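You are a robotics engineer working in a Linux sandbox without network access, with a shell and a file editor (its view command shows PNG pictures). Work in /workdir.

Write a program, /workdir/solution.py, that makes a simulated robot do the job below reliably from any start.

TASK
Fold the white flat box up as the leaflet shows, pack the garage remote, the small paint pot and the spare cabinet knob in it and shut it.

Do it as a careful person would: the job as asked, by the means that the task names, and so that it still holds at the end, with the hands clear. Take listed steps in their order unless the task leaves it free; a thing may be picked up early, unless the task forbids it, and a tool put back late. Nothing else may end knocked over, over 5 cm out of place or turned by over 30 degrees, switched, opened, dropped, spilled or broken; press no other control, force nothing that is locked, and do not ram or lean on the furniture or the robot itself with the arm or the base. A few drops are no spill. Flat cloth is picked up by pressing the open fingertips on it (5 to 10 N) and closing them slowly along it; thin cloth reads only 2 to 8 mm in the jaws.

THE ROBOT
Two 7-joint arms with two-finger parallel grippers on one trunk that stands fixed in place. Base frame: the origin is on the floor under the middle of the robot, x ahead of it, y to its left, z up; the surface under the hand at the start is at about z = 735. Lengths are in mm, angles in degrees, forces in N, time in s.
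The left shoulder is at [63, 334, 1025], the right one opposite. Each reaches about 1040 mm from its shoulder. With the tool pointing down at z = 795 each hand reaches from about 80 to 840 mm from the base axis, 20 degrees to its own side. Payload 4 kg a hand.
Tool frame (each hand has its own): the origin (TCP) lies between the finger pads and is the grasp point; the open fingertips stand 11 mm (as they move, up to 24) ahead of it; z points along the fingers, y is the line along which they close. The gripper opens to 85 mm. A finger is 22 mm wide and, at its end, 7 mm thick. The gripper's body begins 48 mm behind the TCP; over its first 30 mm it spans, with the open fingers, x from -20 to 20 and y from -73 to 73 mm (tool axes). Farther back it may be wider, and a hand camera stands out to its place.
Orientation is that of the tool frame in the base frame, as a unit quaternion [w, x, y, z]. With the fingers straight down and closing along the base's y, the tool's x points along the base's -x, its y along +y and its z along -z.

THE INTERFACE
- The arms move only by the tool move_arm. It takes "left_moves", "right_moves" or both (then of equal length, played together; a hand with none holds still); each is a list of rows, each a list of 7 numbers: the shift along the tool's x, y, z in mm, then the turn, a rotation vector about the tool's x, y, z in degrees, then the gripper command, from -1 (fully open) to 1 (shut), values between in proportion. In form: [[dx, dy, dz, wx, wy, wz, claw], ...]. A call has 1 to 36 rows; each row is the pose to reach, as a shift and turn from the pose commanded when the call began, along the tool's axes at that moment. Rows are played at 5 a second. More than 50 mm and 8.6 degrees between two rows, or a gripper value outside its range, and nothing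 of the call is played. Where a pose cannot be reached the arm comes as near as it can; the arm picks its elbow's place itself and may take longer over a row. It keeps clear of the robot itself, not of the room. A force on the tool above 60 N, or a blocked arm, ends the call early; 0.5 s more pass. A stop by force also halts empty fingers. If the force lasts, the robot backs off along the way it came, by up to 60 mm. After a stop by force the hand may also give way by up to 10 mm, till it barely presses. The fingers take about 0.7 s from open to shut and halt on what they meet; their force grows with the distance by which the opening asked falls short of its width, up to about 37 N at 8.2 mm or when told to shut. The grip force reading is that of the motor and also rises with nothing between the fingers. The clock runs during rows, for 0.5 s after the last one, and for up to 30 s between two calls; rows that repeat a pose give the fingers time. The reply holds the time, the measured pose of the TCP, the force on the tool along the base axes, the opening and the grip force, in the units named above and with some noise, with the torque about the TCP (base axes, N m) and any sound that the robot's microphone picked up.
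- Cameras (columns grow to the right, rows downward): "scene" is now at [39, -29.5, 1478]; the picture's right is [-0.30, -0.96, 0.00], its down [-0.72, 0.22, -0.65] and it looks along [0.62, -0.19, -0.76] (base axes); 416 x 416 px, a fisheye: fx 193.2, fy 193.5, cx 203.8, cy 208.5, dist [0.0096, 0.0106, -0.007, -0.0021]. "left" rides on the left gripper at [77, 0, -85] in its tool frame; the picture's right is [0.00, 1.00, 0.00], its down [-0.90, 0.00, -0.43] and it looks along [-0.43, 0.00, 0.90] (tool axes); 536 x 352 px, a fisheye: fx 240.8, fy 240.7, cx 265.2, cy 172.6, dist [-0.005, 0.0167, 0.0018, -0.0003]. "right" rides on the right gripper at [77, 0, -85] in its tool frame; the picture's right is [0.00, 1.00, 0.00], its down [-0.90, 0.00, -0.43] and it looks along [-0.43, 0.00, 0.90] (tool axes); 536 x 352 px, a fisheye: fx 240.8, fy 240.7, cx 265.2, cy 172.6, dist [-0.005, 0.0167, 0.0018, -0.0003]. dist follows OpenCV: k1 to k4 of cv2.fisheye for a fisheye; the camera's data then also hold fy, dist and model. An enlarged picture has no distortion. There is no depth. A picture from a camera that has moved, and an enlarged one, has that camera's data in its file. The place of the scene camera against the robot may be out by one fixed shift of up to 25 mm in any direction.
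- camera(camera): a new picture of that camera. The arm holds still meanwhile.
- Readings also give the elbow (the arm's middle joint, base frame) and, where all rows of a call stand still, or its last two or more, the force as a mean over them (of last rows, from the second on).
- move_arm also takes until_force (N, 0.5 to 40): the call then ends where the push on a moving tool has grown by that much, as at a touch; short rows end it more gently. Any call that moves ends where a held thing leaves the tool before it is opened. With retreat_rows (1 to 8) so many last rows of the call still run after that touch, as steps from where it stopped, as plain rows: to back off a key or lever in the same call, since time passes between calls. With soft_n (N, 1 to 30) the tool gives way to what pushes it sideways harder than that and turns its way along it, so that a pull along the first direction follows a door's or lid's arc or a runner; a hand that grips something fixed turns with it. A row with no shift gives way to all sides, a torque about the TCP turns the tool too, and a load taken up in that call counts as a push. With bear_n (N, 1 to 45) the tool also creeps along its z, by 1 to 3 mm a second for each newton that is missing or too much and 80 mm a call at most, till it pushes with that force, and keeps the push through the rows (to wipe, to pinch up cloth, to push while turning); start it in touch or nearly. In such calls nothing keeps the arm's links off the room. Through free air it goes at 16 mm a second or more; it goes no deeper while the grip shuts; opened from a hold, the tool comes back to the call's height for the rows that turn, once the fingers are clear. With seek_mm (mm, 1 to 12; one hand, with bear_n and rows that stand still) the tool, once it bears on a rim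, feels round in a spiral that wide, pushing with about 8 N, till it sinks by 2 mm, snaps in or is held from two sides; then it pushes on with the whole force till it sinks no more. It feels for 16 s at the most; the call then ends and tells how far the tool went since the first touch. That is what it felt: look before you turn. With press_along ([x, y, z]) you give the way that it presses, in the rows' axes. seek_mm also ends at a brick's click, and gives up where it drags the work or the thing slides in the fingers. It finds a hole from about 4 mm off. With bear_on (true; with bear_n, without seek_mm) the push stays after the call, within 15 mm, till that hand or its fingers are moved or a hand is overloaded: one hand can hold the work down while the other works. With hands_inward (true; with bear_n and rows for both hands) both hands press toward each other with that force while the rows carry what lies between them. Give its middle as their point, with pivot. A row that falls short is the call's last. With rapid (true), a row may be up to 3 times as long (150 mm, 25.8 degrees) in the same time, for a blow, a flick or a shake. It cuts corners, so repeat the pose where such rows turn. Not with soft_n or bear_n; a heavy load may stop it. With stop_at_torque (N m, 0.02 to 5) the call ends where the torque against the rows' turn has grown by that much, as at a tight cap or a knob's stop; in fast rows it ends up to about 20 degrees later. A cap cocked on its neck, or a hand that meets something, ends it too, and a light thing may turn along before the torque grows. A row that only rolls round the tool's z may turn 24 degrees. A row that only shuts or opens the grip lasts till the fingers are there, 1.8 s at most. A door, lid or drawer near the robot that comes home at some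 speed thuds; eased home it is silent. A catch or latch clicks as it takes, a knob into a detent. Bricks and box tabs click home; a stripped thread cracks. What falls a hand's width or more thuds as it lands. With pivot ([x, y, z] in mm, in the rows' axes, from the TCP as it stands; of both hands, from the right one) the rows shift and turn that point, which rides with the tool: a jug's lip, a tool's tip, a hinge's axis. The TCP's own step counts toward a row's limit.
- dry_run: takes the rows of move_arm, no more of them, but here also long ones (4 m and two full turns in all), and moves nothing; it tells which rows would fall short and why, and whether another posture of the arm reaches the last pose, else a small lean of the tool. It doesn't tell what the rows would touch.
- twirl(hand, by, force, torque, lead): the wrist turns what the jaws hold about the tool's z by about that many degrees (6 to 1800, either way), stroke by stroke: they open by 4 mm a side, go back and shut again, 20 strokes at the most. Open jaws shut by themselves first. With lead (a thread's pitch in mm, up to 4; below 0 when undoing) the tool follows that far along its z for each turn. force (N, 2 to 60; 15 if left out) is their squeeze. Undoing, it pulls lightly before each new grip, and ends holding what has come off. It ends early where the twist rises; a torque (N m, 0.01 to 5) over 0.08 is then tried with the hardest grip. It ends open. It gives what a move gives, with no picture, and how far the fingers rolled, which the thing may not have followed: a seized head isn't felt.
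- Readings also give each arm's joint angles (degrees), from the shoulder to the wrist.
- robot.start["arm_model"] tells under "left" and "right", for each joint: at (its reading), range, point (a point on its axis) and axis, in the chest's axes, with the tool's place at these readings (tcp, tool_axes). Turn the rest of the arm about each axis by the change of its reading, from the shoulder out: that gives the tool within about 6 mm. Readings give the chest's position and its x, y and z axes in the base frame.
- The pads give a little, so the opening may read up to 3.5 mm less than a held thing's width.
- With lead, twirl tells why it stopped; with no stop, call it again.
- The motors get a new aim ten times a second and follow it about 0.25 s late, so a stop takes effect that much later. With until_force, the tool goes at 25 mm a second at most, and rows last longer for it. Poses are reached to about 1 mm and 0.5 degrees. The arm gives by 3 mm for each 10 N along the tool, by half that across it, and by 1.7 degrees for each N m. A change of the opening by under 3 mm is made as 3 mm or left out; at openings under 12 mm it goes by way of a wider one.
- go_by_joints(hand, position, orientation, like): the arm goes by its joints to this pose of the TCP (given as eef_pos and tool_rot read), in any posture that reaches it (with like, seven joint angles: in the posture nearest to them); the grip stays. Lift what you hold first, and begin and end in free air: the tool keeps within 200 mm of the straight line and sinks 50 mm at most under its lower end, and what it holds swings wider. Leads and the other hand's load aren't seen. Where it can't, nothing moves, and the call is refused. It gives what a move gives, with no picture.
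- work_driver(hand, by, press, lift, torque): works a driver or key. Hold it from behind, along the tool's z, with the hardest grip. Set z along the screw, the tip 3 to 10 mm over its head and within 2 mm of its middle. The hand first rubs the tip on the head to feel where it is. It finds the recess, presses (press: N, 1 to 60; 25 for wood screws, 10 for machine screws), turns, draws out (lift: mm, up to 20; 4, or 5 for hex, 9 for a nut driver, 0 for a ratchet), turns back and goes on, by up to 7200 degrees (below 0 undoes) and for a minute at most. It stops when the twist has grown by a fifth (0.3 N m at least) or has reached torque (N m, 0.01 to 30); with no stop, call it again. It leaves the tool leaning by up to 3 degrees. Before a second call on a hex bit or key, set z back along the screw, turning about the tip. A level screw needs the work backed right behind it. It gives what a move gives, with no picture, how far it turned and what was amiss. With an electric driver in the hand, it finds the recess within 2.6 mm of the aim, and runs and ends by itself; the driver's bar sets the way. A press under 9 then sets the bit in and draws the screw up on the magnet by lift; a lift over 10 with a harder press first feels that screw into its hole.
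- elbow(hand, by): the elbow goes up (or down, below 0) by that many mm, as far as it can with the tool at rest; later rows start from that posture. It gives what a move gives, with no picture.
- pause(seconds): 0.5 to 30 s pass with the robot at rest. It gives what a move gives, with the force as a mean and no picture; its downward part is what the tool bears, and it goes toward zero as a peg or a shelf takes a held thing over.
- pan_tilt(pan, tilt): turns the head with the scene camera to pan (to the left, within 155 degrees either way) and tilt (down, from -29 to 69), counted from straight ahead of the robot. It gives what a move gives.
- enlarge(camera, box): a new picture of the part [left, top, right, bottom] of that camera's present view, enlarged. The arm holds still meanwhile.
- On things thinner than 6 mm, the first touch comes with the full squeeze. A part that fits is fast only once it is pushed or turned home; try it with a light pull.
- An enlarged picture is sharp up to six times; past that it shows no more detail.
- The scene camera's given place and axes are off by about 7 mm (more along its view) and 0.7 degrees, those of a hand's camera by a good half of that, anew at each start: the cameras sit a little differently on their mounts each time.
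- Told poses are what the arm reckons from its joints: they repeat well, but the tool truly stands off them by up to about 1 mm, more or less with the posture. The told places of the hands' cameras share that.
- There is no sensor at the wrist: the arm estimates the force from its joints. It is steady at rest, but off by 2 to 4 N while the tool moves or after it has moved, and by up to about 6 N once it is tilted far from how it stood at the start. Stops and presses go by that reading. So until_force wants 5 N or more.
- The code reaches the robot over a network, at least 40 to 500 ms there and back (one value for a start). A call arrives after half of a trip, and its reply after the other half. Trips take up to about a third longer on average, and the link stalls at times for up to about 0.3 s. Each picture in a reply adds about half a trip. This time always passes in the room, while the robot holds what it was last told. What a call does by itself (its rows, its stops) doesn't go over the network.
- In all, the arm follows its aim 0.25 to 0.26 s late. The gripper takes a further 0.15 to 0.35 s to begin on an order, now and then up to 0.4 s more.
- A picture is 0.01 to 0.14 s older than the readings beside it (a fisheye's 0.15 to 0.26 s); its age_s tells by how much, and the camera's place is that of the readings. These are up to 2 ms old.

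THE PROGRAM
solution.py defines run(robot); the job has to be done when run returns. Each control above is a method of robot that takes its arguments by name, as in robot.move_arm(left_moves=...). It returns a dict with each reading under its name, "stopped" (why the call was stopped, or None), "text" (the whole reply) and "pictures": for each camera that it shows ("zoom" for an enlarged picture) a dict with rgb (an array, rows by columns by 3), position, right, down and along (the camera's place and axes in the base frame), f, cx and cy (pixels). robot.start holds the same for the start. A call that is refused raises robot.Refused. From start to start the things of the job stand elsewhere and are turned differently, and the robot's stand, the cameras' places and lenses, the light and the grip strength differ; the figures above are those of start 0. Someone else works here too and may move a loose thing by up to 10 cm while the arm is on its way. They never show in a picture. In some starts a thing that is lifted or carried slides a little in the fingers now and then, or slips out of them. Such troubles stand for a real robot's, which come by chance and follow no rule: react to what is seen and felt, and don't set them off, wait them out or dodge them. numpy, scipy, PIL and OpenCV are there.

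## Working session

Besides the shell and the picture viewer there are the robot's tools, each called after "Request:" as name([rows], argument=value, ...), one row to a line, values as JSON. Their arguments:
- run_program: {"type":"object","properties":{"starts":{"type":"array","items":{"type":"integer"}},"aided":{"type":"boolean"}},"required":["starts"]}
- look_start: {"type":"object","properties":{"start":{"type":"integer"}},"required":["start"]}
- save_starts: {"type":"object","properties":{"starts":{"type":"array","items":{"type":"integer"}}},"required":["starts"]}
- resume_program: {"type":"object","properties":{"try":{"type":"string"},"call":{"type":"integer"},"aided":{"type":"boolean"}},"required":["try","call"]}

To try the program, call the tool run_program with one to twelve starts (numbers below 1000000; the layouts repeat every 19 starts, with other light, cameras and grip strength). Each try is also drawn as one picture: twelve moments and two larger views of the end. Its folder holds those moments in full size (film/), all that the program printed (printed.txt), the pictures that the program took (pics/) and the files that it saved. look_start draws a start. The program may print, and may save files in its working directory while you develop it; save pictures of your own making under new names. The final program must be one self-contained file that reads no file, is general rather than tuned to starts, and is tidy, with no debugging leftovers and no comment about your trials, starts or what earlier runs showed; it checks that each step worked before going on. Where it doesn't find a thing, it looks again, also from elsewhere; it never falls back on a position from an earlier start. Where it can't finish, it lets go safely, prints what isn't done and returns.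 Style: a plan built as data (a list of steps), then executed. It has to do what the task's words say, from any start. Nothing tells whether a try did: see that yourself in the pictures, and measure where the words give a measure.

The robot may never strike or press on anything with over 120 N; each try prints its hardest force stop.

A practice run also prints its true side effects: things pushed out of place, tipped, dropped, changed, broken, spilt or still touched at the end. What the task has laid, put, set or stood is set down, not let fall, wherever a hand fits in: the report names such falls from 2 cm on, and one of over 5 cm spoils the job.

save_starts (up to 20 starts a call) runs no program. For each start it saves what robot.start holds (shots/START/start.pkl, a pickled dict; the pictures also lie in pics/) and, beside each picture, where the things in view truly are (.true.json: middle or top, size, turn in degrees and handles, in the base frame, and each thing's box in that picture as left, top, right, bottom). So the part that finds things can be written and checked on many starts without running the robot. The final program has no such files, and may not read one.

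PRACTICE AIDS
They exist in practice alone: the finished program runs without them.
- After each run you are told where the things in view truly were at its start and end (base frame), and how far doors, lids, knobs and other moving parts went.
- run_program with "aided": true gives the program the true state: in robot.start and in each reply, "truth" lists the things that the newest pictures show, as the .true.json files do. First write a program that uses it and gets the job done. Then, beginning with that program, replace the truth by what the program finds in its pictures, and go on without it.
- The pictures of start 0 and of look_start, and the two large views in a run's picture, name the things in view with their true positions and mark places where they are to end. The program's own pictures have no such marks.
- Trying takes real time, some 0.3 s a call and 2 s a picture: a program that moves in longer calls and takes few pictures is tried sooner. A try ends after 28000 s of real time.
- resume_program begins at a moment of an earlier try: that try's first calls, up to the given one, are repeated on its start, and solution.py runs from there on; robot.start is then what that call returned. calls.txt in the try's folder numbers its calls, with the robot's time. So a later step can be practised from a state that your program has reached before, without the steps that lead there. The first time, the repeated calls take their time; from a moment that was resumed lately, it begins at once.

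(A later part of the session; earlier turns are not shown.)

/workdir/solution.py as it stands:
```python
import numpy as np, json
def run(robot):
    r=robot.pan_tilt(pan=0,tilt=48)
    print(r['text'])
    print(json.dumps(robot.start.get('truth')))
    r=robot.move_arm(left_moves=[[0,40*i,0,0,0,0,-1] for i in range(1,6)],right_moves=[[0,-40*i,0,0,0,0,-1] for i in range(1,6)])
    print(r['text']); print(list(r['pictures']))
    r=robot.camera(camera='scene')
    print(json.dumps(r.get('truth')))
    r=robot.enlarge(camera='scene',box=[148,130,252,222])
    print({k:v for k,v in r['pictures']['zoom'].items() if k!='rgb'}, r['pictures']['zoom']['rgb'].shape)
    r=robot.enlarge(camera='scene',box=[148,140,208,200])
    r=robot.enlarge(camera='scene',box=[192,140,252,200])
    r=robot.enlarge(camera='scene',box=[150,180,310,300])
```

```bash
cd /workdir && cat > lib.py <<'E'
import numpy as np, json, pickle, cv2
from scipy.spatial.transform import Rotation as Rot
A=np.array
_log=open('log.txt','a')
def log(*a):
    print(*a,file=_log); _log.flush()
def unit(v):
    v=np.asarray(v,float); return v/np.linalg.norm(v)
def rot(axis,deg):
    return Rot.from_rotvec(unit(axis)*np.radians(deg)).as_matrix()
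X,Y,Z=np.eye(3)
def sind(a): return np.sin(np.radians(a))
def cosd(a): return np.cos(np.radians(a))
def tipz(gap):
    return 11+np.sqrt(57.5**2-(gap/2-5.5)**2)-44.0
def down(cam_deg, lean=0, lean_dir=0):
    """Tool pointing down, camera toward azimuth cam_deg, wrist leaning toward azimuth lean_dir."""
    x=A([cosd(cam_deg),sind(cam_deg),0]); z=-Z
    R=np.c_[x,np.cross(z,x),z]
    return rot([-sind(lean_dir),cosd(lean_dir),0],lean)@R
class Pose:
    def __init__(s,p,R,gap): s.p=A(p,float); s.R=R; s.gap=float(gap)
    def shifted(s,d): return Pose(s.p+A(d),s.R,s.gap)
    def grip(s,g): return Pose(s.p,s.R,g)
def between(a,b,t):
    w=Rot.from_matrix(a.R.T@b.R).as_rotvec()
    return Pose(a.p+(b.p-a.p)*t,a.R@Rot.from_rotvec(w*t).as_matrix(),a.gap+(b.gap-a.gap)*t)
def nsteps(a,b,mm,deg):
    return max(1,int(np.ceil(max(np.linalg.norm(b.p-a.p)/mm,np.degrees(Rot.from_matrix(a.R.T@b.R).magnitude())/deg)-1e-6)))
class Rig:
    def __init__(s,robot):
        s.robot=robot; s.r=robot.start; s.cmd={}; s.n=0; s.T={}
        for h in ('left','right'): s.cmd[h]=s.meas(h)
        s.note(s.r,0)
    def meas(s,h):
        q=s.r[h+'_tool_rot']
        return Pose(s.r[h+'_eef_pos'],Rot.from_quat([*q[1:],q[0]]).as_matrix(),min(85,max(0,s.r[h+'_finger_gap'])))
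    def force(s,h): return A(s.r[h+'_contact_force'])
    def note(s,r,k=1):
        s.n+=k
        if 'left_eef_pos' in r: s.r=r
        s.fresh=set()
        for t in r.get('truth') or []:
            n=t['name'].replace('white flat box ','').replace('white flat ','')
            s.T[n]=t; s.fresh.add(n)
        return r
    def call(s,name,**kw):
        return s.note(getattr(s.robot,name)(**kw))
    def sync(s,h):
        m=s.meas(h); s.cmd[h]=Pose(m.p,m.R,s.cmd[h].gap)
    def rows(s,h,poses):
        c=s.cmd[h]
        return [[*map(float,c.R.T@(q.p-c.p)),*map(float,Rot.from_matrix(c.R.T@q.R).as_rotvec(degrees=True)),float(np.clip(1-q.gap/42.5,-1,1))] for q in poses]
    def move(s,left=None,right=None,mm=40,deg=8,**kw):
        way={h:(w if isinstance(w,list) else [w]) for h,w in (('left',left),('right',right)) if w is not None}
        n=max(map(len,way.values()))
        dense={h:[] for h in way}; last={h:s.cmd[h] for h in way}
        for i in range(n):
            nxt={h:w[min(i,len(w)-1)] for h,w in way.items()}
            k=max(nsteps(last[h],nxt[h],mm,deg) for h in way)
            for h in way: dense[h]+=[between(last[h],nxt[h],(j+1)/k) for j in range(k)]
            last=nxt
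        N=len(next(iter(dense.values())))
        for i in range(0,N,36):
            r=s.call('move_arm',**{h+'_moves':s.rows(h,d[i:i+36]) for h,d in dense.items()},**kw)
            for h,d in dense.items(): s.cmd[h]=d[i:i+36][-1]
            ex=s.extra(r)
            if ex: log('   #',s.n,ex)
            if r['stopped']:
                for h in dense: s.sync(h)
                return r
        return r
    def extra(s,r):
        skip=('t:','left_','right_','chest','head pan','left joints allow','right joints allow')
        return ' | '.join(l for l in r['text'].split('\n') if not l.startswith(skip))
    def pic(s,cam,box=None):
        r=s.call('camera',camera=cam) if box is None else s.call('enlarge',camera=cam,box=[int(b) for b in box])
        return r['pictures'][cam if box is None else 'zoom']
def project(cam,P):
    d=np.asarray(P,float)-cam['position']
    x,y,z=d@cam['right'],d@cam['down'],d@cam['along']
    if cam.get('model')=='fisheye':
        r=np.hypot(x,y)+1e-9; t=np.arctan2(r,z); k=cam['dist']; t2=t*t
        g=t*(1+t2*(k[0]+t2*(k[1]+t2*(k[2]+t2*k[3]))))/r
    else: g=1/np.maximum(z,1e-6)
    return np.stack([cam['cx']+cam['f']*x*g,cam['cy']+cam.get('fy',cam['f'])*y*g],-1)
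class Frame:
    def __init__(s,x,y,th,z=735.): s.o=A([x,y,z],float); s.th=th; s.R=rot(Z,th)
    def pt(s,p): return s.o+A(p,float)@s.R.T
    def loc(s,p): return (A(p,float)-s.o)@s.R
    def tip(s,p,R,gap=0,at=(0,0,0)):
        """Pose that puts the point `at` (tool axes, from the middle of the fingertips' end) at p."""
        R=s.R@R
        return Pose(s.pt(p)-R@(A(at)+Z*tipz(gap)),R,gap)
SH={'left side':'Ls','right side':'Rs','left front ear':'Lf','right front ear':'Rf','left back ear':'Lb','right back ear':'Rb','front wall':'FW','wall top':'WT','inner wall':'IW','back wall':'BW','lid':'Lid','lid flap':'Fl','left lid wing':'Lw','right lid wing':'Rw'}
def status(g,B,tag=''):
    o=f"[{g.n}] {tag} t={g.r['t']}"
    for h in ('left','right'):
        m=g.meas(h); e=(m.p-g.cmd[h].p)@B.R
        o+=f" {h[0].upper()}: tip{B.loc(m.p+m.R@Z*tipz(m.gap)).round(1).tolist()} e{e.round(1).tolist()} F{(g.force(h)@B.R).round(1).tolist()} g{g.r[h+'_finger_gap']}"
    o+='\n      '+' '.join(f"{v}={g.T[k]['now']:.0f}" for k,v in SH.items() if k in g.fresh)
    if 'box' in g.fresh: b=g.T['box']; o+=f" box{b['centre']} {b['yaw']} tilt{b['tilt']}"
    log(o.replace(', ',','))
def zoom_at(g,cam,c,P,half):
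    u,v=project(c,P)
    hy=half*(1 if cam=='scene' else 352/536)
    return g.pic(cam,[u-half,v-hy,u+half,v+hy])
def true_frame(start):
    p=np.load('/workdir/true_poses.npy')[start]
    return Frame(p[0],p[1],np.degrees(p[2]))
E
cat > mk.sh <<'E'
#!/bin/bash
cat /workdir/lib.py "$@" > /workdir/solution.py
E
chmod +x mk.sh
cat > mont.py <<'E'
import sys,glob
from PIL import Image,ImageDraw
# usage: mont.py cols scale files...
n=int(sys.argv[1]);sc=float(sys.argv[2]);fs=sys.argv[3:]
ims=[Image.open(f).convert('RGB') for f in fs]
w=int(max(i.width for i in ims)*sc);h=int(max(i.height for i in ims)*sc)
M=Image.new('RGB',(w*n,h*((len(ims)+n-1)//n)))
for i,(f,im) in enumerate(zip(fs,ims)):
    im=im.resize((int(im.width*sc),int(im.height*sc)),Image.LANCZOS)
    d=ImageDraw.Draw(im);d.rectangle([0,0,70,12],fill='black');d.text((2,0),f.split('/')[-1][:-4],fill='yellow')
    M.paste(im,(w*(i%n),h*(i//n)))
M.save('/workdir/v/a.png')
E
python3 -c "
import numpy as np;p=np.load('true_poses.npy');p[:,2]=np.degrees(p[:,2]);print(p.round(2).tolist())"
cat > e1.py <<'E'
def run(robot):
    g=Rig(robot); B=Frame(482.7,127.5,0.8)
    g.call('pan_tilt',pan=10,tilt=55)
    sc=g.pic('scene')
    # right hand camera straight down over blank
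    R=down(180,-25.5,180)
    for y in (-230,60):
        g.move(right=B.tip([0,y,330],R,85,at=(77,0,-96)))
        status(g,B,'look')
        g.pic('right'); g.pic('right',[265-200,172-131,265+200,172+131])
    g.move(right=B.tip([0,-200,200],down(180),85),left=B.tip([0,100,330],down(180,90,90)@rot(Z,-45),85))
    status(g,B,'show')
    zoom_at(g,'scene',sc,B.pt([0,170,330]),40)
    g.move(left=g.cmd['left'].grip(0));status(g,B,'shut')
    zoom_at(g,'scene',sc,B.pt([0,170,330]),40)
    g.move(left=B.tip([0,100,330],down(180,90,90)@rot(Z,45),0))
    zoom_at(g,'scene',sc,B.pt([0,170,330]),40)
    g.move(left=g.cmd['left'].grip(85));status(g,B,'open')
    zoom_at(g,'scene',sc,B.pt([0,170,330]),40)
    g.pic('scene')
    for gp in (70,55,42.5,30,20,12,6,3,0):
        g.move(left=g.cmd['left'].grip(gp));log(gp,g.r['left_finger_gap'],g.r['left_grip_force'],g.r['t'])
E
./mk.sh e1.py
```

```text
[[482.58, 127.52, 0.69], [480.11, 101.31, -0.48], [501.2, 171.3, 0.72], [479.98, 172.69, -27.21], [476.76, -37.7, 19.01], [503.72, -5.19, -5.92], [519.47, 77.65, 18.78], [440.92, 190.37, 31.81], [453.09, 174.92, 1.9], [468.14, 170.66, -1.22], [437.07, 44.57, -10.13], [381.62, 68.36, 5.17], [433.2, 183.39, -9.05], [457.79, 95.68, 19.87], [481.11, 72.69, -20.73], [585.27, 58.36, -15.99], [499.59, 71.2, 22.91], [439.82, -1.26, -31.79], [452.05, 52.19, -18.42]]
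```

Request:
run_program(starts=[0], aided=true)

```text
start 0: the program ran to its end; ended at 32 s after 26 calls; force stops 0; side effects: none; picture: runs/003_start0/film.png
truly, at the start (base frame, mm): white flat box middle [483.0, 128.0, 736.0], turned -179.0 degrees; garage remote middle [586.0, 393.0, 743.0], turned -97.0 degrees; white flat box inside top [483.0, 126.0, 738.0], turned -179.0 degrees; small paint pot middle [445.0, -327.0, 748.0], turned 23.0 degrees; spare cabinet knob middle [460.0, 378.0, 747.0], turned -33.0 degrees; white flat box inner wall middle [480.0, 305.0, 736.0], turned to -0.0 degrees (shut 90.0, open 0.0); white flat box wall top middle [481.0, 276.0, 736.0], turned to -0.0 degrees (shut 90.0, open 0.0); white flat box front wall middle [481.0, 246.0, 736.0], turned to -0.0 degrees (shut 90.0, open 0.0); white flat box left front ear middle [594.0, 247.0, 736.0], turned to -0.0 degrees (shut 90.0, open 0.0); white flat box right front ear middle [368.0, 244.0, 736.0], turned to -0.0 degrees (shut 90.0, open 0.0); white flat box right back ear middle [371.0, 9.0, 736.0], turned to 0.0 degrees (shut 90.0, open 0.0); white flat box right lid wing middle [383.0, -108.0, 736.0], turned to 0.0 degrees (shut 90.0, open 0.0); white flat box back wall middle [484.0, 9.0, 736.0], turned to -0.0 degrees (shut 90.0, open 0.0); white flat box lid middle [485.0, -104.0, 736.0], turned to 0.0 degrees (shut 90.0, open 0.0); white flat box right side middle [369.0, 126.0, 736.0], turned to 0.0 degrees (shut 90.0, open 0.0); white flat box lid flap middle [487.0, -212.0, 736.0], turned to 0.0 degrees (shut 90.0, open 0.0)
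truly, at the end (base frame, mm): white flat box middle [483.0, 128.0, 736.0], turned -179.0 degrees; garage remote middle [586.0, 393.0, 743.0], turned -97.0 degrees; white flat box inside top [483.0, 126.0, 738.0], turned -179.0 degrees; small paint pot middle [445.0, -327.0, 748.0], turned 23.0 degrees; spare cabinet knob middle [460.0, 378.0, 747.0], turned -33.0 degrees; white flat box lid flap middle [487.0, -212.0, 736.0], turned to 0.0 degrees (shut 90.0, open 0.0); white flat box lid middle [485.0, -104.0, 736.0], turned to 0.0 degrees (shut 90.0, open 0.0); white flat box right lid wing middle [383.0, -108.0, 736.0], turned to 0.0 degrees (shut 90.0, open 0.0); white flat box left lid wing middle [588.0, -106.0, 736.0], turned to 0.0 degrees (shut 90.0, open 0.0); white flat box back wall middle [484.0, 9.0, 736.0], turned to -0.0 degrees (shut 90.0, open 0.0); white flat box right back ear middle [371.0, 9.0, 736.0], turned to 0.0 degrees (shut 90.0, open 0.0); white flat box left back ear middle [597.0, 11.0, 736.0], turned to 0.0 degrees (shut 90.0, open 0.0); white flat box front wall middle [481.0, 246.0, 736.0], turned to -0.0 degrees (shut 90.0, open 0.0); white flat box wall top middle [481.0, 276.0, 736.0], turned to -0.0 degrees (shut 90.0, open 0.0); white flat box inner wall middle [480.0, 305.0, 736.0], turned to -0.0 degrees (shut 90.0, open 0.0); white flat box left front ear middle [594.0, 247.0, 736.0], turned to -0.0 degrees (shut 90.0, open 0.0)
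truly, parts that move: white flat box inner wall turns from 90 (shut) to 0 (open) degrees: -0 at the start, -0 to -0 on the way, -0 at the end; white flat box wall top turns from 90 (shut) to 0 (open) degrees: -0 at the start, -0 to -0 on the way, -0 at the end; white flat box front wall turns from 90 (shut) to 0 (open) degrees: -0 at the start, -0 to -0 on the way, -0 at the end; white flat box left front ear turns from 90 (shut) to 0 (open) degrees: -0 at the start, -0 to -0 on the way, -0 at the end; white flat box right front ear turns from 90 (shut) to 0 (open) degrees: -0 at the start, -0 to -0 on the way, -0 at the end; white flat box right back ear turns from 90 (shut) to 0 (open) degrees: 0 at the start, 0 to 0 on the way, 0 at the end; white flat box right lid wing turns from 90 (shut) to 0 (open) degrees: 0 at the start, 0 to 0 on the way, 0 at the end; white flat box back wall turns from 90 (shut) to 0 (open) degrees: -0 at the start, -0 to -0 on the way, -0 at the end
```

```bash
cd /workdir && cat runs/003_start0/log.txt; ls runs/003_start0 runs/003_start0/pics; python3 mont.py 3 1.2 runs/003_start0/pics/*zoom.png
```

```text
[3] look t=3.5 L: tip[2.2,288.1,252.9] e[-0.1,0.0,0.1] F[0.3,0.3,-0.2] g85.2 R: tip[27.8,-230.6,210.5] e[-0.3,-0.6,0.3] F[0.6,1.4,0.7] g85.2
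      Ls=0 Lb=0 Rb=0 FW=-0 WT=-0 IW=-0 BW=-0 Lid=0 Fl=0 Lw=0 Rw=0 box[483.0,128.0,736.0] -179.0 tilt0
   # 6 right hand out of reach, approached as far as the arm can: row 5 (row 5: joint 6 at its end (1 is at the shoulder); short by 26.0 mm and 1.0 degrees)
[6] look t=6.6 L: tip[2.4,288.1,252.8] e[0.1,-0.0,0.0] F[0.3,0.3,-0.2] g85.2 R: tip[27.8,-74.7,210.9] e[-0.6,-134.9,0.8] F[0.1,0.6,0.9] g85.2
      Ls=0 Rs=0 Lb=0 Rb=0 FW=-0 WT=-0 IW=-0 BW=-0 Lid=0 Lw=0 box[483.0,128.0,736.0] -179.0 tilt0
[9] show t=10.7 L: tip[0.4,100.4,330.5] e[0.4,0.4,0.5] F[0.6,0.6,0.7] g85.2 R: tip[-3.3,-334.4,196.2] e[-3.5,-134.6,-3.8] F[-0.9,1.4,-0.9] g85.2
      Lf=-0 Lb=0 Rb=0 FW=-0 WT=-0 IW=-0 BW=-0 Lid=0 Fl=0 Lw=0 Rw=0 box[483.0,128.0,736.0] -179.0 tilt0
[11] shut t=13.3 L: tip[0.4,87.2,330.0] e[0.4,0.4,0.0] F[0.7,0.9,0.3] g0.0 R: tip[-3.1,-333.9,196.1] e[-3.3,-134.1,-3.9] F[-0.9,1.5,-1.1] g85.2
      Lf=-0 Lb=0 Rb=0 FW=-0 WT=-0 IW=-0 BW=-0 Lid=0 Fl=0 Lw=0 Rw=0 box[483.0,128.0,736.0] -179.0 tilt0
[15] open t=19.0 L: tip[0.3,112.9,329.7] e[0.2,-0.3,-0.3] F[0.1,0.5,1.3] g85.2 R: tip[-3.1,-333.9,196.1] e[-3.3,-134.1,-3.9] F[-1.0,1.6,-1.0] g85.2
      Lf=-0 Lb=0 Rb=0 FW=-0 WT=-0 IW=-0 BW=-0 Lid=0 Fl=0 Lw=0 Rw=0 box[483.0,128.0,736.0] -179.0 tilt0
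70 70.5 0.1 21.0
55 55.2 0.1 22.5
42.5 42.4 0.0 23.9
30 30.4 0.0 25.2
20 20.4 0.2 26.5
12 12.3 0.1 27.8
6 6.8 0.1 29.1
3 3.2 0.2 30.7
0 0.0 29.7 32.2
runs/003_start0:
calls.txt
film
film.png
log.txt
pics
printed.txt
solution.py

runs/003_start0/pics:
000_left.json
000_left.png
000_right.json
000_right.png
000_scene.json
000_scene.png
002_scene.json
002_scene.png
004_right.json
004_right.png
005_zoom.json
005_zoom.png
007_right.json
007_right.png
009_zoom.json
009_zoom.png
011_zoom.json
011_zoom.png
014_zoom.json
014_zoom.png
016_zoom.json
016_zoom.png
019_zoom.json
019_zoom.png
020_scene.json
020_scene.png
```

View /workdir/v/a.png

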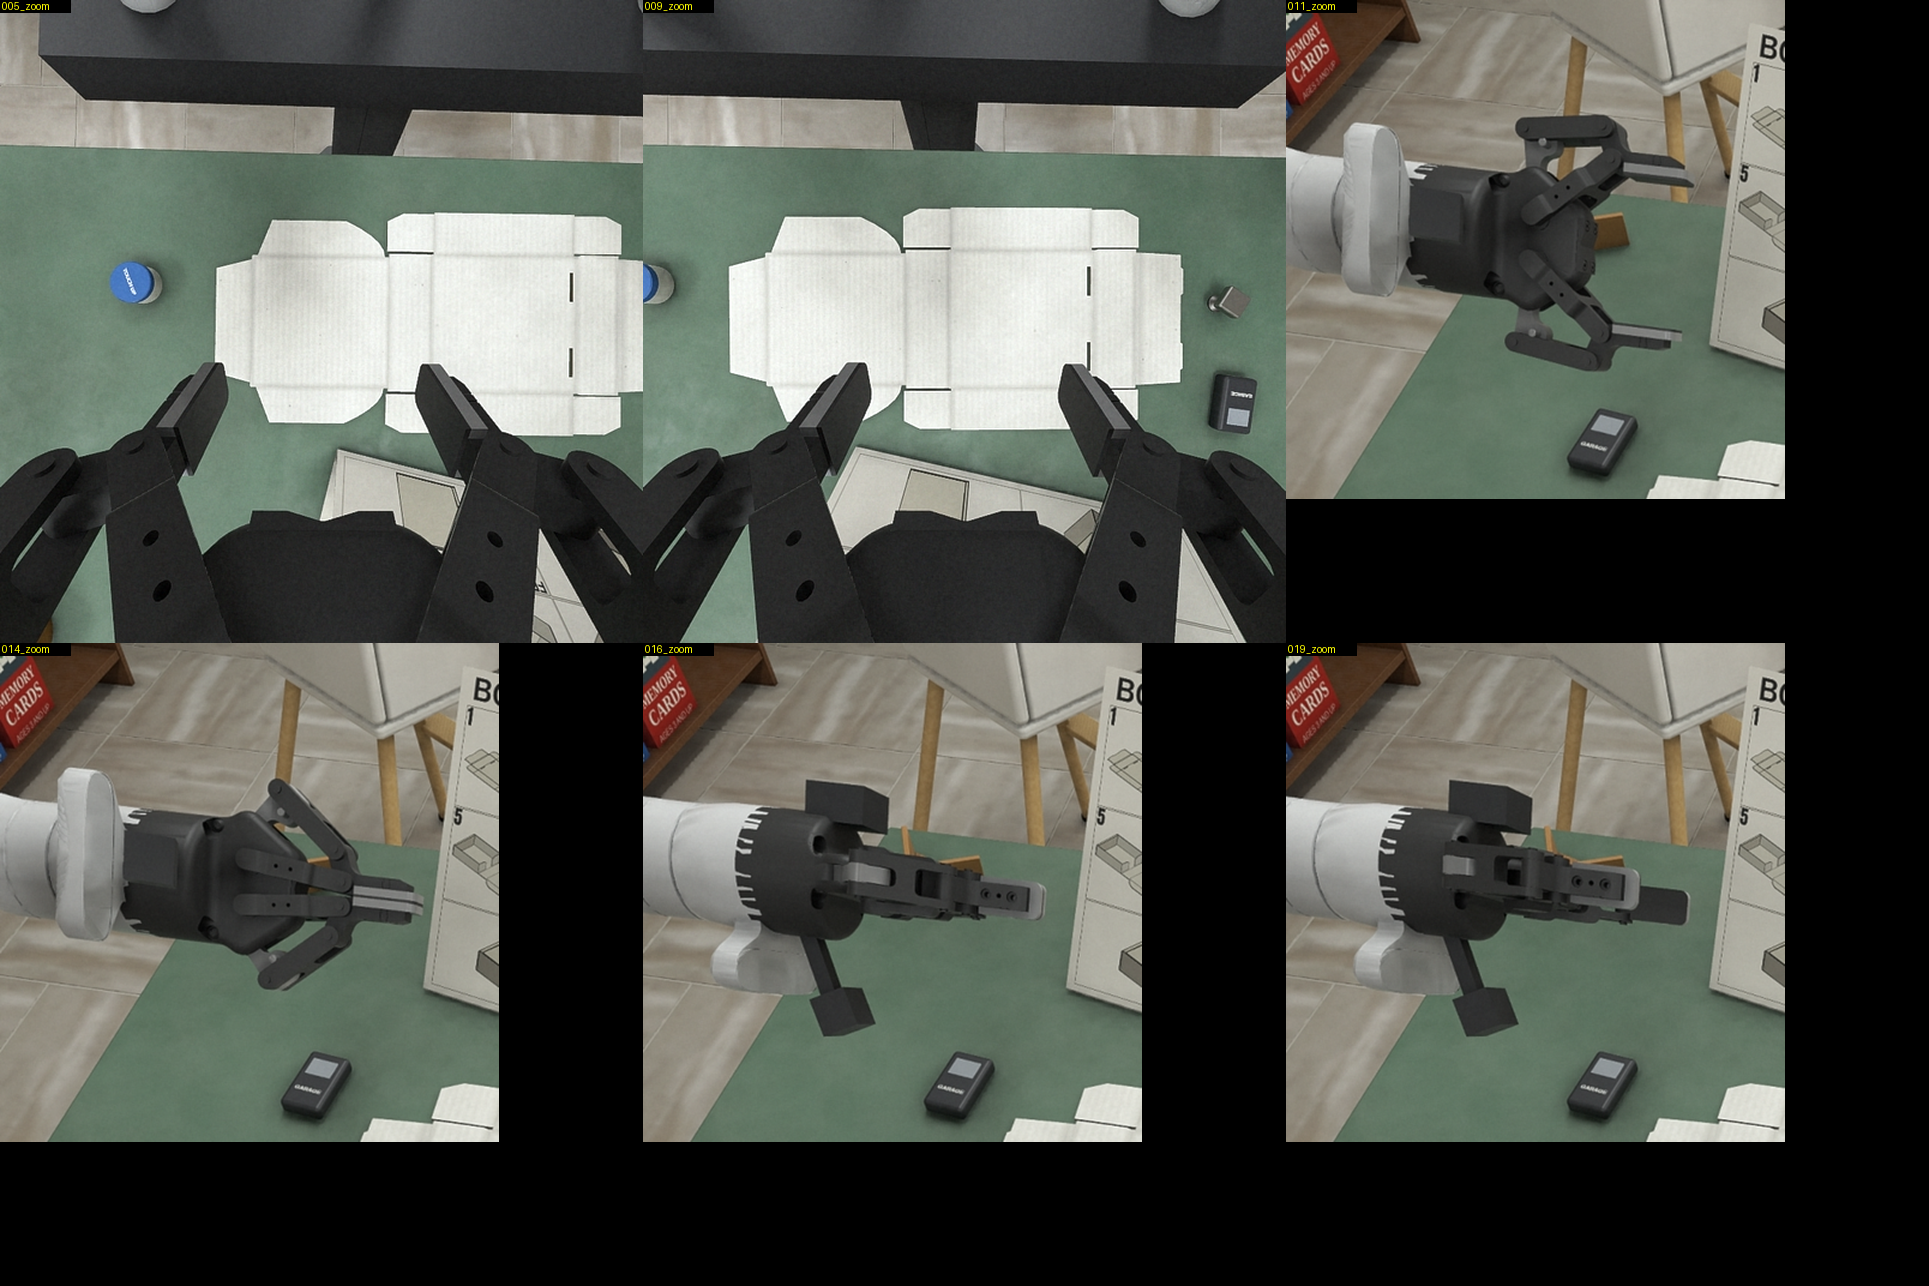

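```bash
cd /workdir && cat > dev.py <<'E'
import os
_c=os.getcwd(); os.chdir('/tmp')
exec(open('/workdir/lib.py').read())
os.chdir(_c)
from PIL import Image
def loadpic(f):
    c=json.load(open(f[:-4]+'.json'))
    for k in ('position','right','down','along','dist'):
        if k in c: c[k]=A(c[k])
    c['rgb']=A(Image.open(f).convert('RGB')); return c
def rectify(c,B,x0,x1,y0,y1,z,s):
    yy,xx=np.meshgrid(np.arange(y0,y1,1/s),np.arange(x0,x1,1/s))
    uv=project(c,B.pt(np.stack([xx,yy,0*xx+z],-1))).astype(np.float32)
    return cv2.remap(c['rgb'],uv[...,0],uv[...,1],cv2.INTER_CUBIC)
E
python3 - <<'E'
from dev import *
B=true_frame(0)
c=loadpic('runs/003_start0/pics/009_zoom.png');print({k:v for k,v in c.items() if k!='rgb'})
s=3
im=rectify(c,B,-160,160,-380,220,3,s)
for y in range(-380,220,20):
    cv2.line(im,((y+380)*s,0),((y+380)*s,12),(255,0,0)); cv2.putText(im,str(y),((y+380)*s-12,24),0,.4,(255,255,0))
    for x in range(-160,160,20): cv2.circle(im,((y+380)*s,(x+160)*s),1,(255,0,0),-1)
for x in range(-160,160,20): cv2.putText(im,str(x),(0,(x+160)*s+4),0,.4,(255,255,0))
Image.fromarray(im).save('v/a.png')
E
```

```text
{'position': array([ 481.2,   50.9, 1064. ]), 'right': array([-0.0026,  0.9999,  0.011 ]), 'down': array([0.9999, 0.0023, 0.0167]), 'along': array([ 0.0167,  0.0111, -0.9998]), 'f': 214.0, 'cx': 268.3, 'cy': 268.9, 'age_s': 0.206}
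```

View /workdir/v/a.png

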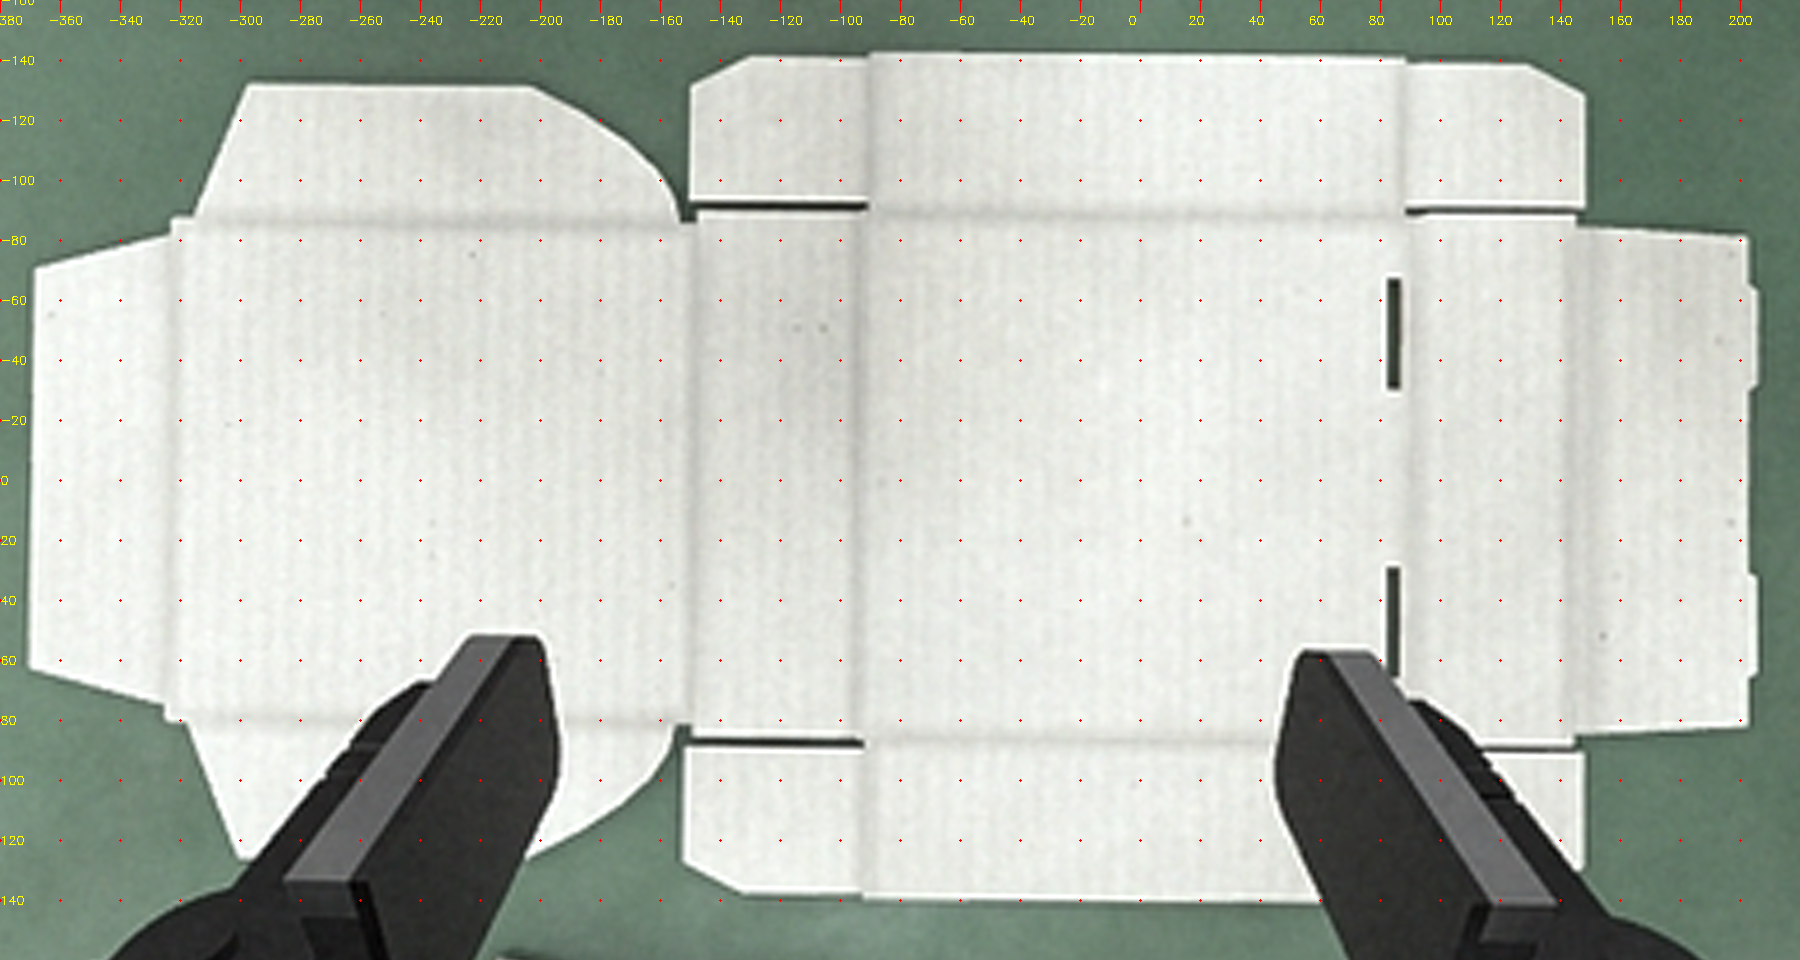

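```bash
cd /workdir
python3 - <<'E'
s=open('lib.py').read()
s=s.replace("            if r['stopped']:\n","            if r['stopped'] or 'short by' in r['text']:\n")
open('lib.py','w').write(s)
E
cat > e2.py <<'E'
def run(robot):
    g=Rig(robot); B=Frame(482.58,127.52,0.69)
    g.call('pan_tilt',pan=10,tilt=55)
    sc=g.pic('scene')
    RL=down(90,25,60); RR=down(180,0,180)
    g.move(left=B.tip([30,40,60],RL),right=B.tip([-146,-30,60],RR,at=(-11,0,0)))
    g.move(left=B.tip([30,40,15],RL),right=B.tip([-146,-30,8],RR,at=(-11,0,0)),mm=15)
    zoom_at(g,'scene',sc,B.pt([-100,0,20]),38)
    status(g,B,'above')
    for z in (10,8,7,6,5,4,3,2):
        g.move(left=B.tip([30,40,z],RL)); status(g,B,f'L z{z}')
        if abs(g.force('left')[2])>16: break
    for z in (3,2,1,0,-1,-2):
        g.move(right=B.tip([-146,-30,z],RR,at=(-11,0,0))); status(g,B,f'R z{z}')
        if abs(g.force('right')[2])>6: break
    z0=0.7
    g.move(right=B.tip([-146,-30,z0],RR,at=(-11,0,0)))
    for x in (-143,-141,-140,-139,-138,-137):
        g.move(right=B.tip([x,-30,z0],RR,at=(-11,0,0))); status(g,B,f'R x{x}')
        if abs(g.force('right')[0])>4: break
    L=-86.4-x
    for a in (5,10,20,30,40,50,60):
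        g.move(right=B.tip([-86.4-L*cosd(a),-30,z0+L*sind(a)],RR,at=(-11,0,0)),mm=3); status(g,B,f'a{a}')
        if a in (20,60): zoom_at(g,'scene',sc,B.pt([-100,0,20]),38)
E
./mk.sh e2.py
```

```text
(no output)
```

Request:
run_program(starts=[0], aided=true)

```text
start 0: the program ran to its end; ended at 36 s after 35 calls; force stops 0; side effects: owners box is still touched; picture: runs/004_start0/film.png
truly, at the start (base frame, mm): white flat box middle [483.0, 128.0, 736.0], turned -179.0 degrees; garage remote middle [586.0, 393.0, 743.0], turned -97.0 degrees; white flat box inside top [483.0, 126.0, 738.0], turned -179.0 degrees; small paint pot middle [445.0, -327.0, 748.0], turned 23.0 degrees; spare cabinet knob middle [460.0, 378.0, 747.0], turned -33.0 degrees; white flat box inner wall middle [480.0, 305.0, 736.0], turned to -0.0 degrees (shut 90.0, open 0.0); white flat box wall top middle [481.0, 276.0, 736.0], turned to -0.0 degrees (shut 90.0, open 0.0); white flat box front wall middle [481.0, 246.0, 736.0], turned to -0.0 degrees (shut 90.0, open 0.0); white flat box left front ear middle [594.0, 247.0, 736.0], turned to -0.0 degrees (shut 90.0, open 0.0); white flat box right front ear middle [368.0, 244.0, 736.0], turned to -0.0 degrees (shut 90.0, open 0.0); white flat box right back ear middle [371.0, 9.0, 736.0], turned to 0.0 degrees (shut 90.0, open 0.0); white flat box right lid wing middle [383.0, -108.0, 736.0], turned to 0.0 degrees (shut 90.0, open 0.0); white flat box back wall middle [484.0, 9.0, 736.0], turned to -0.0 degrees (shut 90.0, open 0.0); white flat box lid middle [485.0, -104.0, 736.0], turned to 0.0 degrees (shut 90.0, open 0.0); white flat box right side middle [369.0, 126.0, 736.0], turned to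 0.0 degrees (shut 90.0, open 0.0); white flat box lid flap middle [487.0, -212.0, 736.0], turned to 0.0 degrees (shut 90.0, open 0.0)
truly, at the end (base frame, mm): white flat box middle [484.0, 128.0, 736.0], turned -179.0 degrees; garage remote middle [586.0, 393.0, 743.0], turned -97.0 degrees; white flat box inside top [484.0, 126.0, 738.0], turned -179.0 degrees; small paint pot middle [445.0, -327.0, 748.0], turned 23.0 degrees; spare cabinet knob middle [460.0, 378.0, 747.0], turned -33.0 degrees; white flat box right side middle [371.0, 126.0, 737.0], turned to 0.2 degrees (shut 90.0, open 0.0); white flat box front wall middle [482.0, 246.0, 737.0], turned to 0.0 degrees (shut 90.0, open 0.0); white flat box left side middle [597.0, 130.0, 737.0], turned to 0.0 degrees (shut 90.0, open 0.0); white flat box left front ear middle [595.0, 247.0, 737.0], turned to 0.0 degrees (shut 90.0, open 0.0); white flat box wall top middle [481.0, 276.0, 737.0], turned to -0.0 degrees (shut 90.0, open 0.0); white flat box right back ear middle [373.0, 8.0, 737.0], turned to 0.0 degrees (shut 90.0, open 0.0); white flat box inner wall middle [481.0, 305.0, 737.0], turned to -0.0 degrees (shut 90.0, open 0.0); white flat box right front ear middle [369.0, 243.0, 737.0], turned to 0.0 degrees (shut 90.0, open 0.0); white flat box back wall middle [486.0, 10.0, 736.0], turned to 0.0 degrees (shut 90.0, open 0.0); white flat box left back ear middle [599.0, 12.0, 737.0], turned to 0.0 degrees (shut 90.0, open 0.0); white flat box right lid wing middle [386.0, -109.0, 737.0], turned to 0.0 degrees (shut 90.0, open 0.0)
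truly, parts that move: white flat box inner wall turns from 90 (shut) to 0 (open) degrees: -0 at the start, -0 to -0 on the way, -0 at the end; white flat box wall top turns from 90 (shut) to 0 (open) degrees: -0 at the start, -0 to -0 on the way, -0 at the end; white flat box front wall turns from 90 (shut) to 0 (open) degrees: -0 at the start, -0 to -0 on the way, 0 at the end; white flat box left front ear turns from 90 (shut) to 0 (open) degrees: -0 at the start, -0 to -0 on the way, 0 at the end; white flat box right front ear turns from 90 (shut) to 0 (open) degrees: -0 at the start, -0 to -0 on the way, 0 at the end; white flat box right back ear turns from 90 (shut) to 0 (open) degrees: 0 at the start, 0 to 0 on the way, 0 at the end; white flat box right lid wing turns from 90 (shut) to 0 (open) degrees: 0 at the start, 0 to 0 on the way, 0 at the end; white flat box back wall turns from 90 (shut) to 0 (open) degrees: -0 at the start, -0 to -0 on the way, 0 at the end
```

```bash
cd /workdir && cat > last.sh <<'E'
#!/bin/bash
ls -d /workdir/runs/* | sort -V | tail -${1:-1} | head -1
E
chmod +x last.sh; D=$(./last.sh); cat $D/log.txt; python3 mont.py 3 1 $D/pics/*zoom.png
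```

```text
[5] above t=6.5 L: tip[30.0,39.4,14.4] e[-0.0,-0.5,-0.6] F[0.1,1.4,-0.3] g0.0 R: tip[-157.8,-30.1,8.0] e[-0.7,-0.1,-0.0] F[0.0,0.7,1.6] g0.0
      Ls=0 Rs=0 Lf=-0 Rf=-0 Lb=0 Rb=0 FW=-0 WT=-0 IW=-0 BW=-0 Rw=0 box[483.0,128.0,736.0] -179.0 tilt0
[6] L z10 t=7.8 L: tip[30.7,39.5,10.3] e[0.6,-0.5,0.3] F[-0.6,1.3,-0.1] g0.0 R: tip[-157.6,-30.0,8.0] e[-0.5,-0.1,-0.0] F[0.0,0.6,1.6] g0.0
      Ls=0 Rs=0 Lf=-0 Rf=-0 Lb=0 Rb=0 FW=-0 WT=-0 IW=-0 BW=-0 Rw=0 box[483.0,128.0,736.0] -179.0 tilt0
[7] L z8 t=8.7 L: tip[30.5,39.6,8.1] e[0.5,-0.4,0.1] F[-0.3,1.1,-0.1] g0.0 R: tip[-157.6,-30.0,8.0] e[-0.5,-0.1,-0.0] F[0.0,0.6,1.5] g0.0
      Ls=0 Rs=0 Lf=-0 Rf=-0 Lb=0 Rb=0 FW=-0 WT=-0 IW=-0 BW=-0 Rw=0 box[483.0,128.0,736.0] -179.0 tilt0
[8] L z7 t=9.6 L: tip[30.6,39.7,7.4] e[0.6,-0.3,0.4] F[-0.3,1.3,0.1] g0.0 R: tip[-157.6,-30.0,8.0] e[-0.5,-0.1,-0.0] F[0.0,0.6,1.6] g0.0
      Ls=-0 Rs=-0 Lf=-0 Rf=-0 Lb=0 Rb=0 FW=0 WT=-0 IW=-0 BW=-0 Rw=0 box[483.0,128.0,736.0] -179.0 tilt0
[9] L z6 t=10.5 L: tip[30.7,40.0,7.3] e[0.6,-0.0,1.3] F[-0.4,0.6,2.1] g0.0 R: tip[-157.6,-30.0,8.0] e[-0.5,-0.1,-0.0] F[-0.1,0.6,1.5] g0.0
      Ls=0 Rs=0 Lf=0 Rf=0 Lb=0 Rb=0 FW=0 WT=-0 IW=-0 BW=-0 Rw=0 box[483.0,128.0,736.0] -179.0 tilt0
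[10] L z5 t=11.4 L: tip[30.7,40.1,6.7] e[0.7,0.2,1.7] F[-1.3,1.4,4.3] g0.0 R: tip[-157.7,-30.0,8.0] e[-0.6,-0.1,-0.0] F[0.0,0.5,1.6] g0.0
      Ls=0 Rs=0 Lf=0 Rf=0 Lb=0 Rb=0 FW=0 WT=-0 IW=-0 BW=-0 Rw=0 box[483.0,128.0,736.0] -179.0 tilt0
[11] L z4 t=12.4 L: tip[30.7,40.2,6.6] e[0.7,0.3,2.6] F[-1.8,1.6,6.2] g0.0 R: tip[-157.7,-30.0,8.1] e[-0.6,-0.1,0.1] F[0.0,0.5,1.6] g0.0
      Ls=0 Rs=-0 Lf=0 Rf=0 Lb=0 Rb=0 FW=0 WT=-0 IW=-0 BW=-0 Rw=0 box[483.0,128.0,736.0] -179.0 tilt0
[12] L z3 t=13.3 L: tip[30.7,40.2,6.5] e[0.7,0.3,3.5] F[-1.8,1.6,6.5] g0.0 R: tip[-157.7,-30.0,8.1] e[-0.6,-0.1,0.1] F[0.0,0.6,1.6] g0.0
      Ls=0 Rs=-0 Lf=0 Rf=0 Lb=0 Rb=0 FW=0 WT=-0 IW=-0 BW=-0 Rw=0 box[483.0,128.0,736.0] -179.0 tilt0
[13] L z2 t=14.2 L: tip[30.7,40.2,6.4] e[0.7,0.3,4.4] F[-2.3,1.8,8.6] g0.0 R: tip[-157.7,-30.0,8.1] e[-0.6,-0.1,0.1] F[0.0,0.6,1.6] g0.0
      Ls=0 Rs=-0 Lf=0 Rf=0 Lb=0 Rb=0 FW=0 WT=-0 IW=-0 BW=-0 Rw=0 box[483.0,128.0,736.0] -179.0 tilt0
[14] R z3 t=15.3 L: tip[30.7,40.2,6.4] e[0.7,0.3,4.4] F[-2.3,1.8,8.6] g0.0 R: tip[-157.7,-30.5,2.9] e[-0.6,-0.5,-0.1] F[-0.2,0.4,1.9] g0.0
      Ls=0 Rs=-0 Lf=0 Rf=0 Lb=0 Rb=0 FW=0 WT=-0 IW=-0 BW=0 Rw=0 box[483.0,128.0,736.0] -179.0 tilt0
[15] R z2 t=16.2 L: tip[30.7,40.2,6.4] e[0.7,0.3,4.4] F[-2.3,1.8,8.5] g0.0 R: tip[-157.9,-30.2,2.1] e[-0.8,-0.2,0.1] F[-0.2,0.9,1.4] g0.0
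      Ls=0 Rs=-0 Lf=0 Rf=0 Lb=0 Rb=0 FW=0 WT=-0 IW=-0 BW=0 Rw=0 box[483.0,128.0,736.0] -179.0 tilt0
[16] R z1 t=17.2 L: tip[30.7,40.1,6.4] e[0.7,0.2,4.4] F[-2.3,1.8,8.6] g0.0 R: tip[-158.2,-30.1,1.3] e[-1.1,-0.1,0.3] F[0.1,1.1,1.7] g0.0
      Ls=0 Rs=-0 Lf=0 Rf=0 Lb=0 Rb=0 FW=0 WT=-0 IW=-0 BW=0 Rw=0 box[483.0,128.0,736.0] -179.0 tilt0
[17] R z0 t=18.1 L: tip[30.7,40.1,6.4] e[0.7,0.2,4.4] F[-2.3,1.8,8.5] g0.0 R: tip[-157.0,-30.0,0.2] e[0.1,-0.1,0.2] F[0.0,1.4,1.6] g0.0
      Ls=0 Rs=-0 Lf=0 Rf=0 Lb=0 Rb=0 FW=0 WT=-0 IW=-0 BW=0 Rw=0 box[483.0,128.0,736.0] -179.0 tilt0
[18] R z-1 t=19.0 L: tip[30.8,40.1,6.4] e[0.8,0.2,4.4] F[-2.3,1.8,8.5] g0.0 R: tip[-157.1,-29.9,-0.3] e[-0.1,-0.0,0.7] F[-0.1,1.5,2.2] g0.0
      Ls=0 Rs=-0 Lf=0 Rf=0 Lb=0 Rb=0 FW=0 WT=-0 IW=-0 BW=0 Rw=0 box[483.0,128.0,736.0] -179.0 tilt0
[19] R z-2 t=19.9 L: tip[30.8,40.1,6.4] e[0.8,0.2,4.4] F[-2.2,1.7,8.5] g0.0 R: tip[-157.1,-29.9,-0.3] e[-0.1,-0.0,1.7] F[-0.1,1.1,3.8] g0.0
      Ls=0 Rs=-0 Lf=0 Rf=0 Lb=0 Rb=0 FW=0 WT=-0 IW=-0 BW=0 Rw=0 box[483.0,128.0,736.0] -179.0 tilt0
[21] R x-143 t=21.8 L: tip[30.8,40.1,6.4] e[0.8,0.2,4.4] F[-2.3,1.8,8.6] g0.0 R: tip[-154.8,-30.5,1.0] e[-0.7,-0.6,0.3] F[-0.3,1.9,0.0] g0.0
      Ls=0 Rs=-0 Lf=0 Rf=0 Lb=0 Rb=0 FW=0 WT=-0 IW=-0 BW=0 Rw=0 box[483.0,128.0,736.0] -179.0 tilt0
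[22] R x-141 t=22.7 L: tip[30.8,40.1,6.4] e[0.8,0.2,4.4] F[-2.3,1.8,8.6] g0.0 R: tip[-152.5,-30.0,1.0] e[-0.5,-0.1,0.3] F[-0.1,2.0,0.1] g0.0
      Ls=0 Rs=-0 Lf=0 Rf=0 Lb=0 Rb=0 FW=0 WT=-0 IW=-0 BW=0 Rw=0 box[483.0,128.0,736.0] -179.0 tilt0
[23] R x-140 t=23.6 L: tip[30.8,40.1,6.4] e[0.8,0.2,4.4] F[-2.2,1.7,8.5] g0.0 R: tip[-151.8,-30.0,0.9] e[-0.8,-0.1,0.2] F[-0.6,1.8,-0.3] g0.0
      Ls=0 Rs=-0 Lf=0 Rf=0 Lb=0 Rb=0 FW=0 WT=-0 IW=-0 BW=0 Rw=0 box[483.0,128.0,736.0] -179.0 tilt0
[24] R x-139 t=24.5 L: tip[30.8,40.1,6.4] e[0.8,0.2,4.4] F[-2.2,1.8,8.5] g0.0 R: tip[-150.9,-29.9,0.9] e[-0.9,-0.0,0.2] F[-0.4,1.6,0.2] g0.0
      Ls=0 Rs=-0 Lf=0 Rf=0 Lb=0 Rb=0 FW=0 WT=-0 IW=-0 BW=0 Rw=0 box[483.0,128.0,736.0] -179.0 tilt0
[25] R x-138 t=25.6 L: tip[30.9,40.1,6.5] e[0.9,0.2,4.5] F[-1.9,1.7,8.4] g0.0 R: tip[-150.2,-30.6,0.9] e[-1.1,-0.6,0.2] F[-2.2,1.3,0.4] g0.0
      Ls=0 Rs=0 Lf=0 Rf=0 Lb=0 Rb=0 FW=0 WT=-0 IW=-0 BW=0 Rw=0 box[483.0,128.0,736.0] -179.0 tilt0
[26] R x-137 t=26.6 L: tip[31.7,40.3,6.5] e[1.6,0.4,4.5] F[-0.7,1.5,7.6] g0.0 R: tip[-149.1,-30.0,1.1] e[-1.0,-0.0,0.4] F[-3.4,1.2,0.9] g0.0
      Ls=0 Rs=0 Lf=0 Rf=0 Lb=0 Rb=0 FW=0 WT=-0 IW=-0 BW=0 Rw=0 box[484.0,128.0,736.0] -179.0 tilt0
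[27] a5 t=27.6 L: tip[31.8,40.2,6.5] e[1.7,0.3,4.5] F[-0.5,1.5,7.5] g0.0 R: tip[-147.4,-30.0,5.5] e[0.5,-0.1,0.4] F[-0.5,-1.1,0.2] g0.0
      Ls=0 Rs=0 Lf=0 Rf=0 Lb=0 Rb=0 FW=0 WT=-0 IW=-0 BW=0 Rw=0 box[484.0,128.0,736.0] -179.0 tilt0
[28] a10 t=28.8 L: tip[31.8,40.2,6.5] e[1.7,0.3,4.5] F[-0.4,1.5,7.5] g0.0 R: tip[-148.0,-30.2,9.5] e[-0.6,-0.3,-0.0] F[0.3,-0.7,-0.3] g0.0
      Ls=0 Rs=0 Lf=0 Rf=0 Lb=0 Rb=0 FW=0 WT=-0 IW=-0 BW=0 Rw=0 box[484.0,128.0,736.0] -179.0 tilt0
[29] a20 t=30.1 L: tip[31.8,40.2,6.5] e[1.7,0.3,4.5] F[-0.4,1.6,7.5] g0.0 R: tip[-145.6,-30.1,18.8] e[-0.5,-0.2,0.8] F[0.1,-0.2,-0.1] g0.0
      Ls=0 Rs=0 Lf=0 Rf=0 Lb=0 Rb=0 FW=0 WT=-0 IW=-0 BW=0 Rw=0 box[484.0,128.0,736.0] -179.0 tilt0
[31] a30 t=31.7 L: tip[31.8,40.2,6.5] e[1.7,0.3,4.5] F[-0.5,1.6,7.4] g0.0 R: tip[-142.2,-30.2,26.2] e[-0.8,-0.3,0.2] F[-0.8,-1.1,-0.1] g0.0
      Ls=0 Rs=0 Lf=0 Rf=0 Lb=0 Rb=0 FW=0 WT=-0 IW=-0 BW=0 Rw=0 box[484.0,128.0,736.0] -179.0 tilt0
[32] a40 t=33.0 L: tip[31.8,40.2,6.5] e[1.7,0.3,4.5] F[-0.4,1.5,7.5] g0.0 R: tip[-136.1,-29.5,33.9] e[0.1,0.4,0.6] F[-0.7,-0.8,0.5] g0.0
      Ls=0 Rs=0 Lf=0 Rf=0 Lb=0 Rb=0 FW=0 WT=-0 IW=-0 BW=0 Rw=0 box[484.0,128.0,736.0] -179.0 tilt0
[33] a50 t=34.4 L: tip[31.8,40.2,6.5] e[1.7,0.3,4.5] F[-0.5,1.6,7.7] g0.0 R: tip[-130.4,-30.0,40.0] e[-0.4,-0.1,0.5] F[-1.1,-0.4,1.1] g0.0
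      Ls=0 Rs=0 Lf=0 Rf=0 Lb=0 Rb=0 FW=0 WT=-0 IW=-0 BW=0 Rw=0 box[484.0,128.0,736.0] -179.0 tilt0
[34] a60 t=35.7 L: tip[31.8,40.2,6.5] e[1.7,0.3,4.5] F[-0.4,1.6,7.6] g0.0 R: tip[-122.9,-29.8,44.5] e[-0.1,0.1,-0.1] F[1.0,-0.5,0.9] g0.0
      Ls=0 Rs=0 Lf=0 Rf=0 Lb=0 Rb=0 FW=0 WT=-0 IW=-0 BW=0 Rw=0 box[484.0,128.0,736.0] -179.0 tilt0
```

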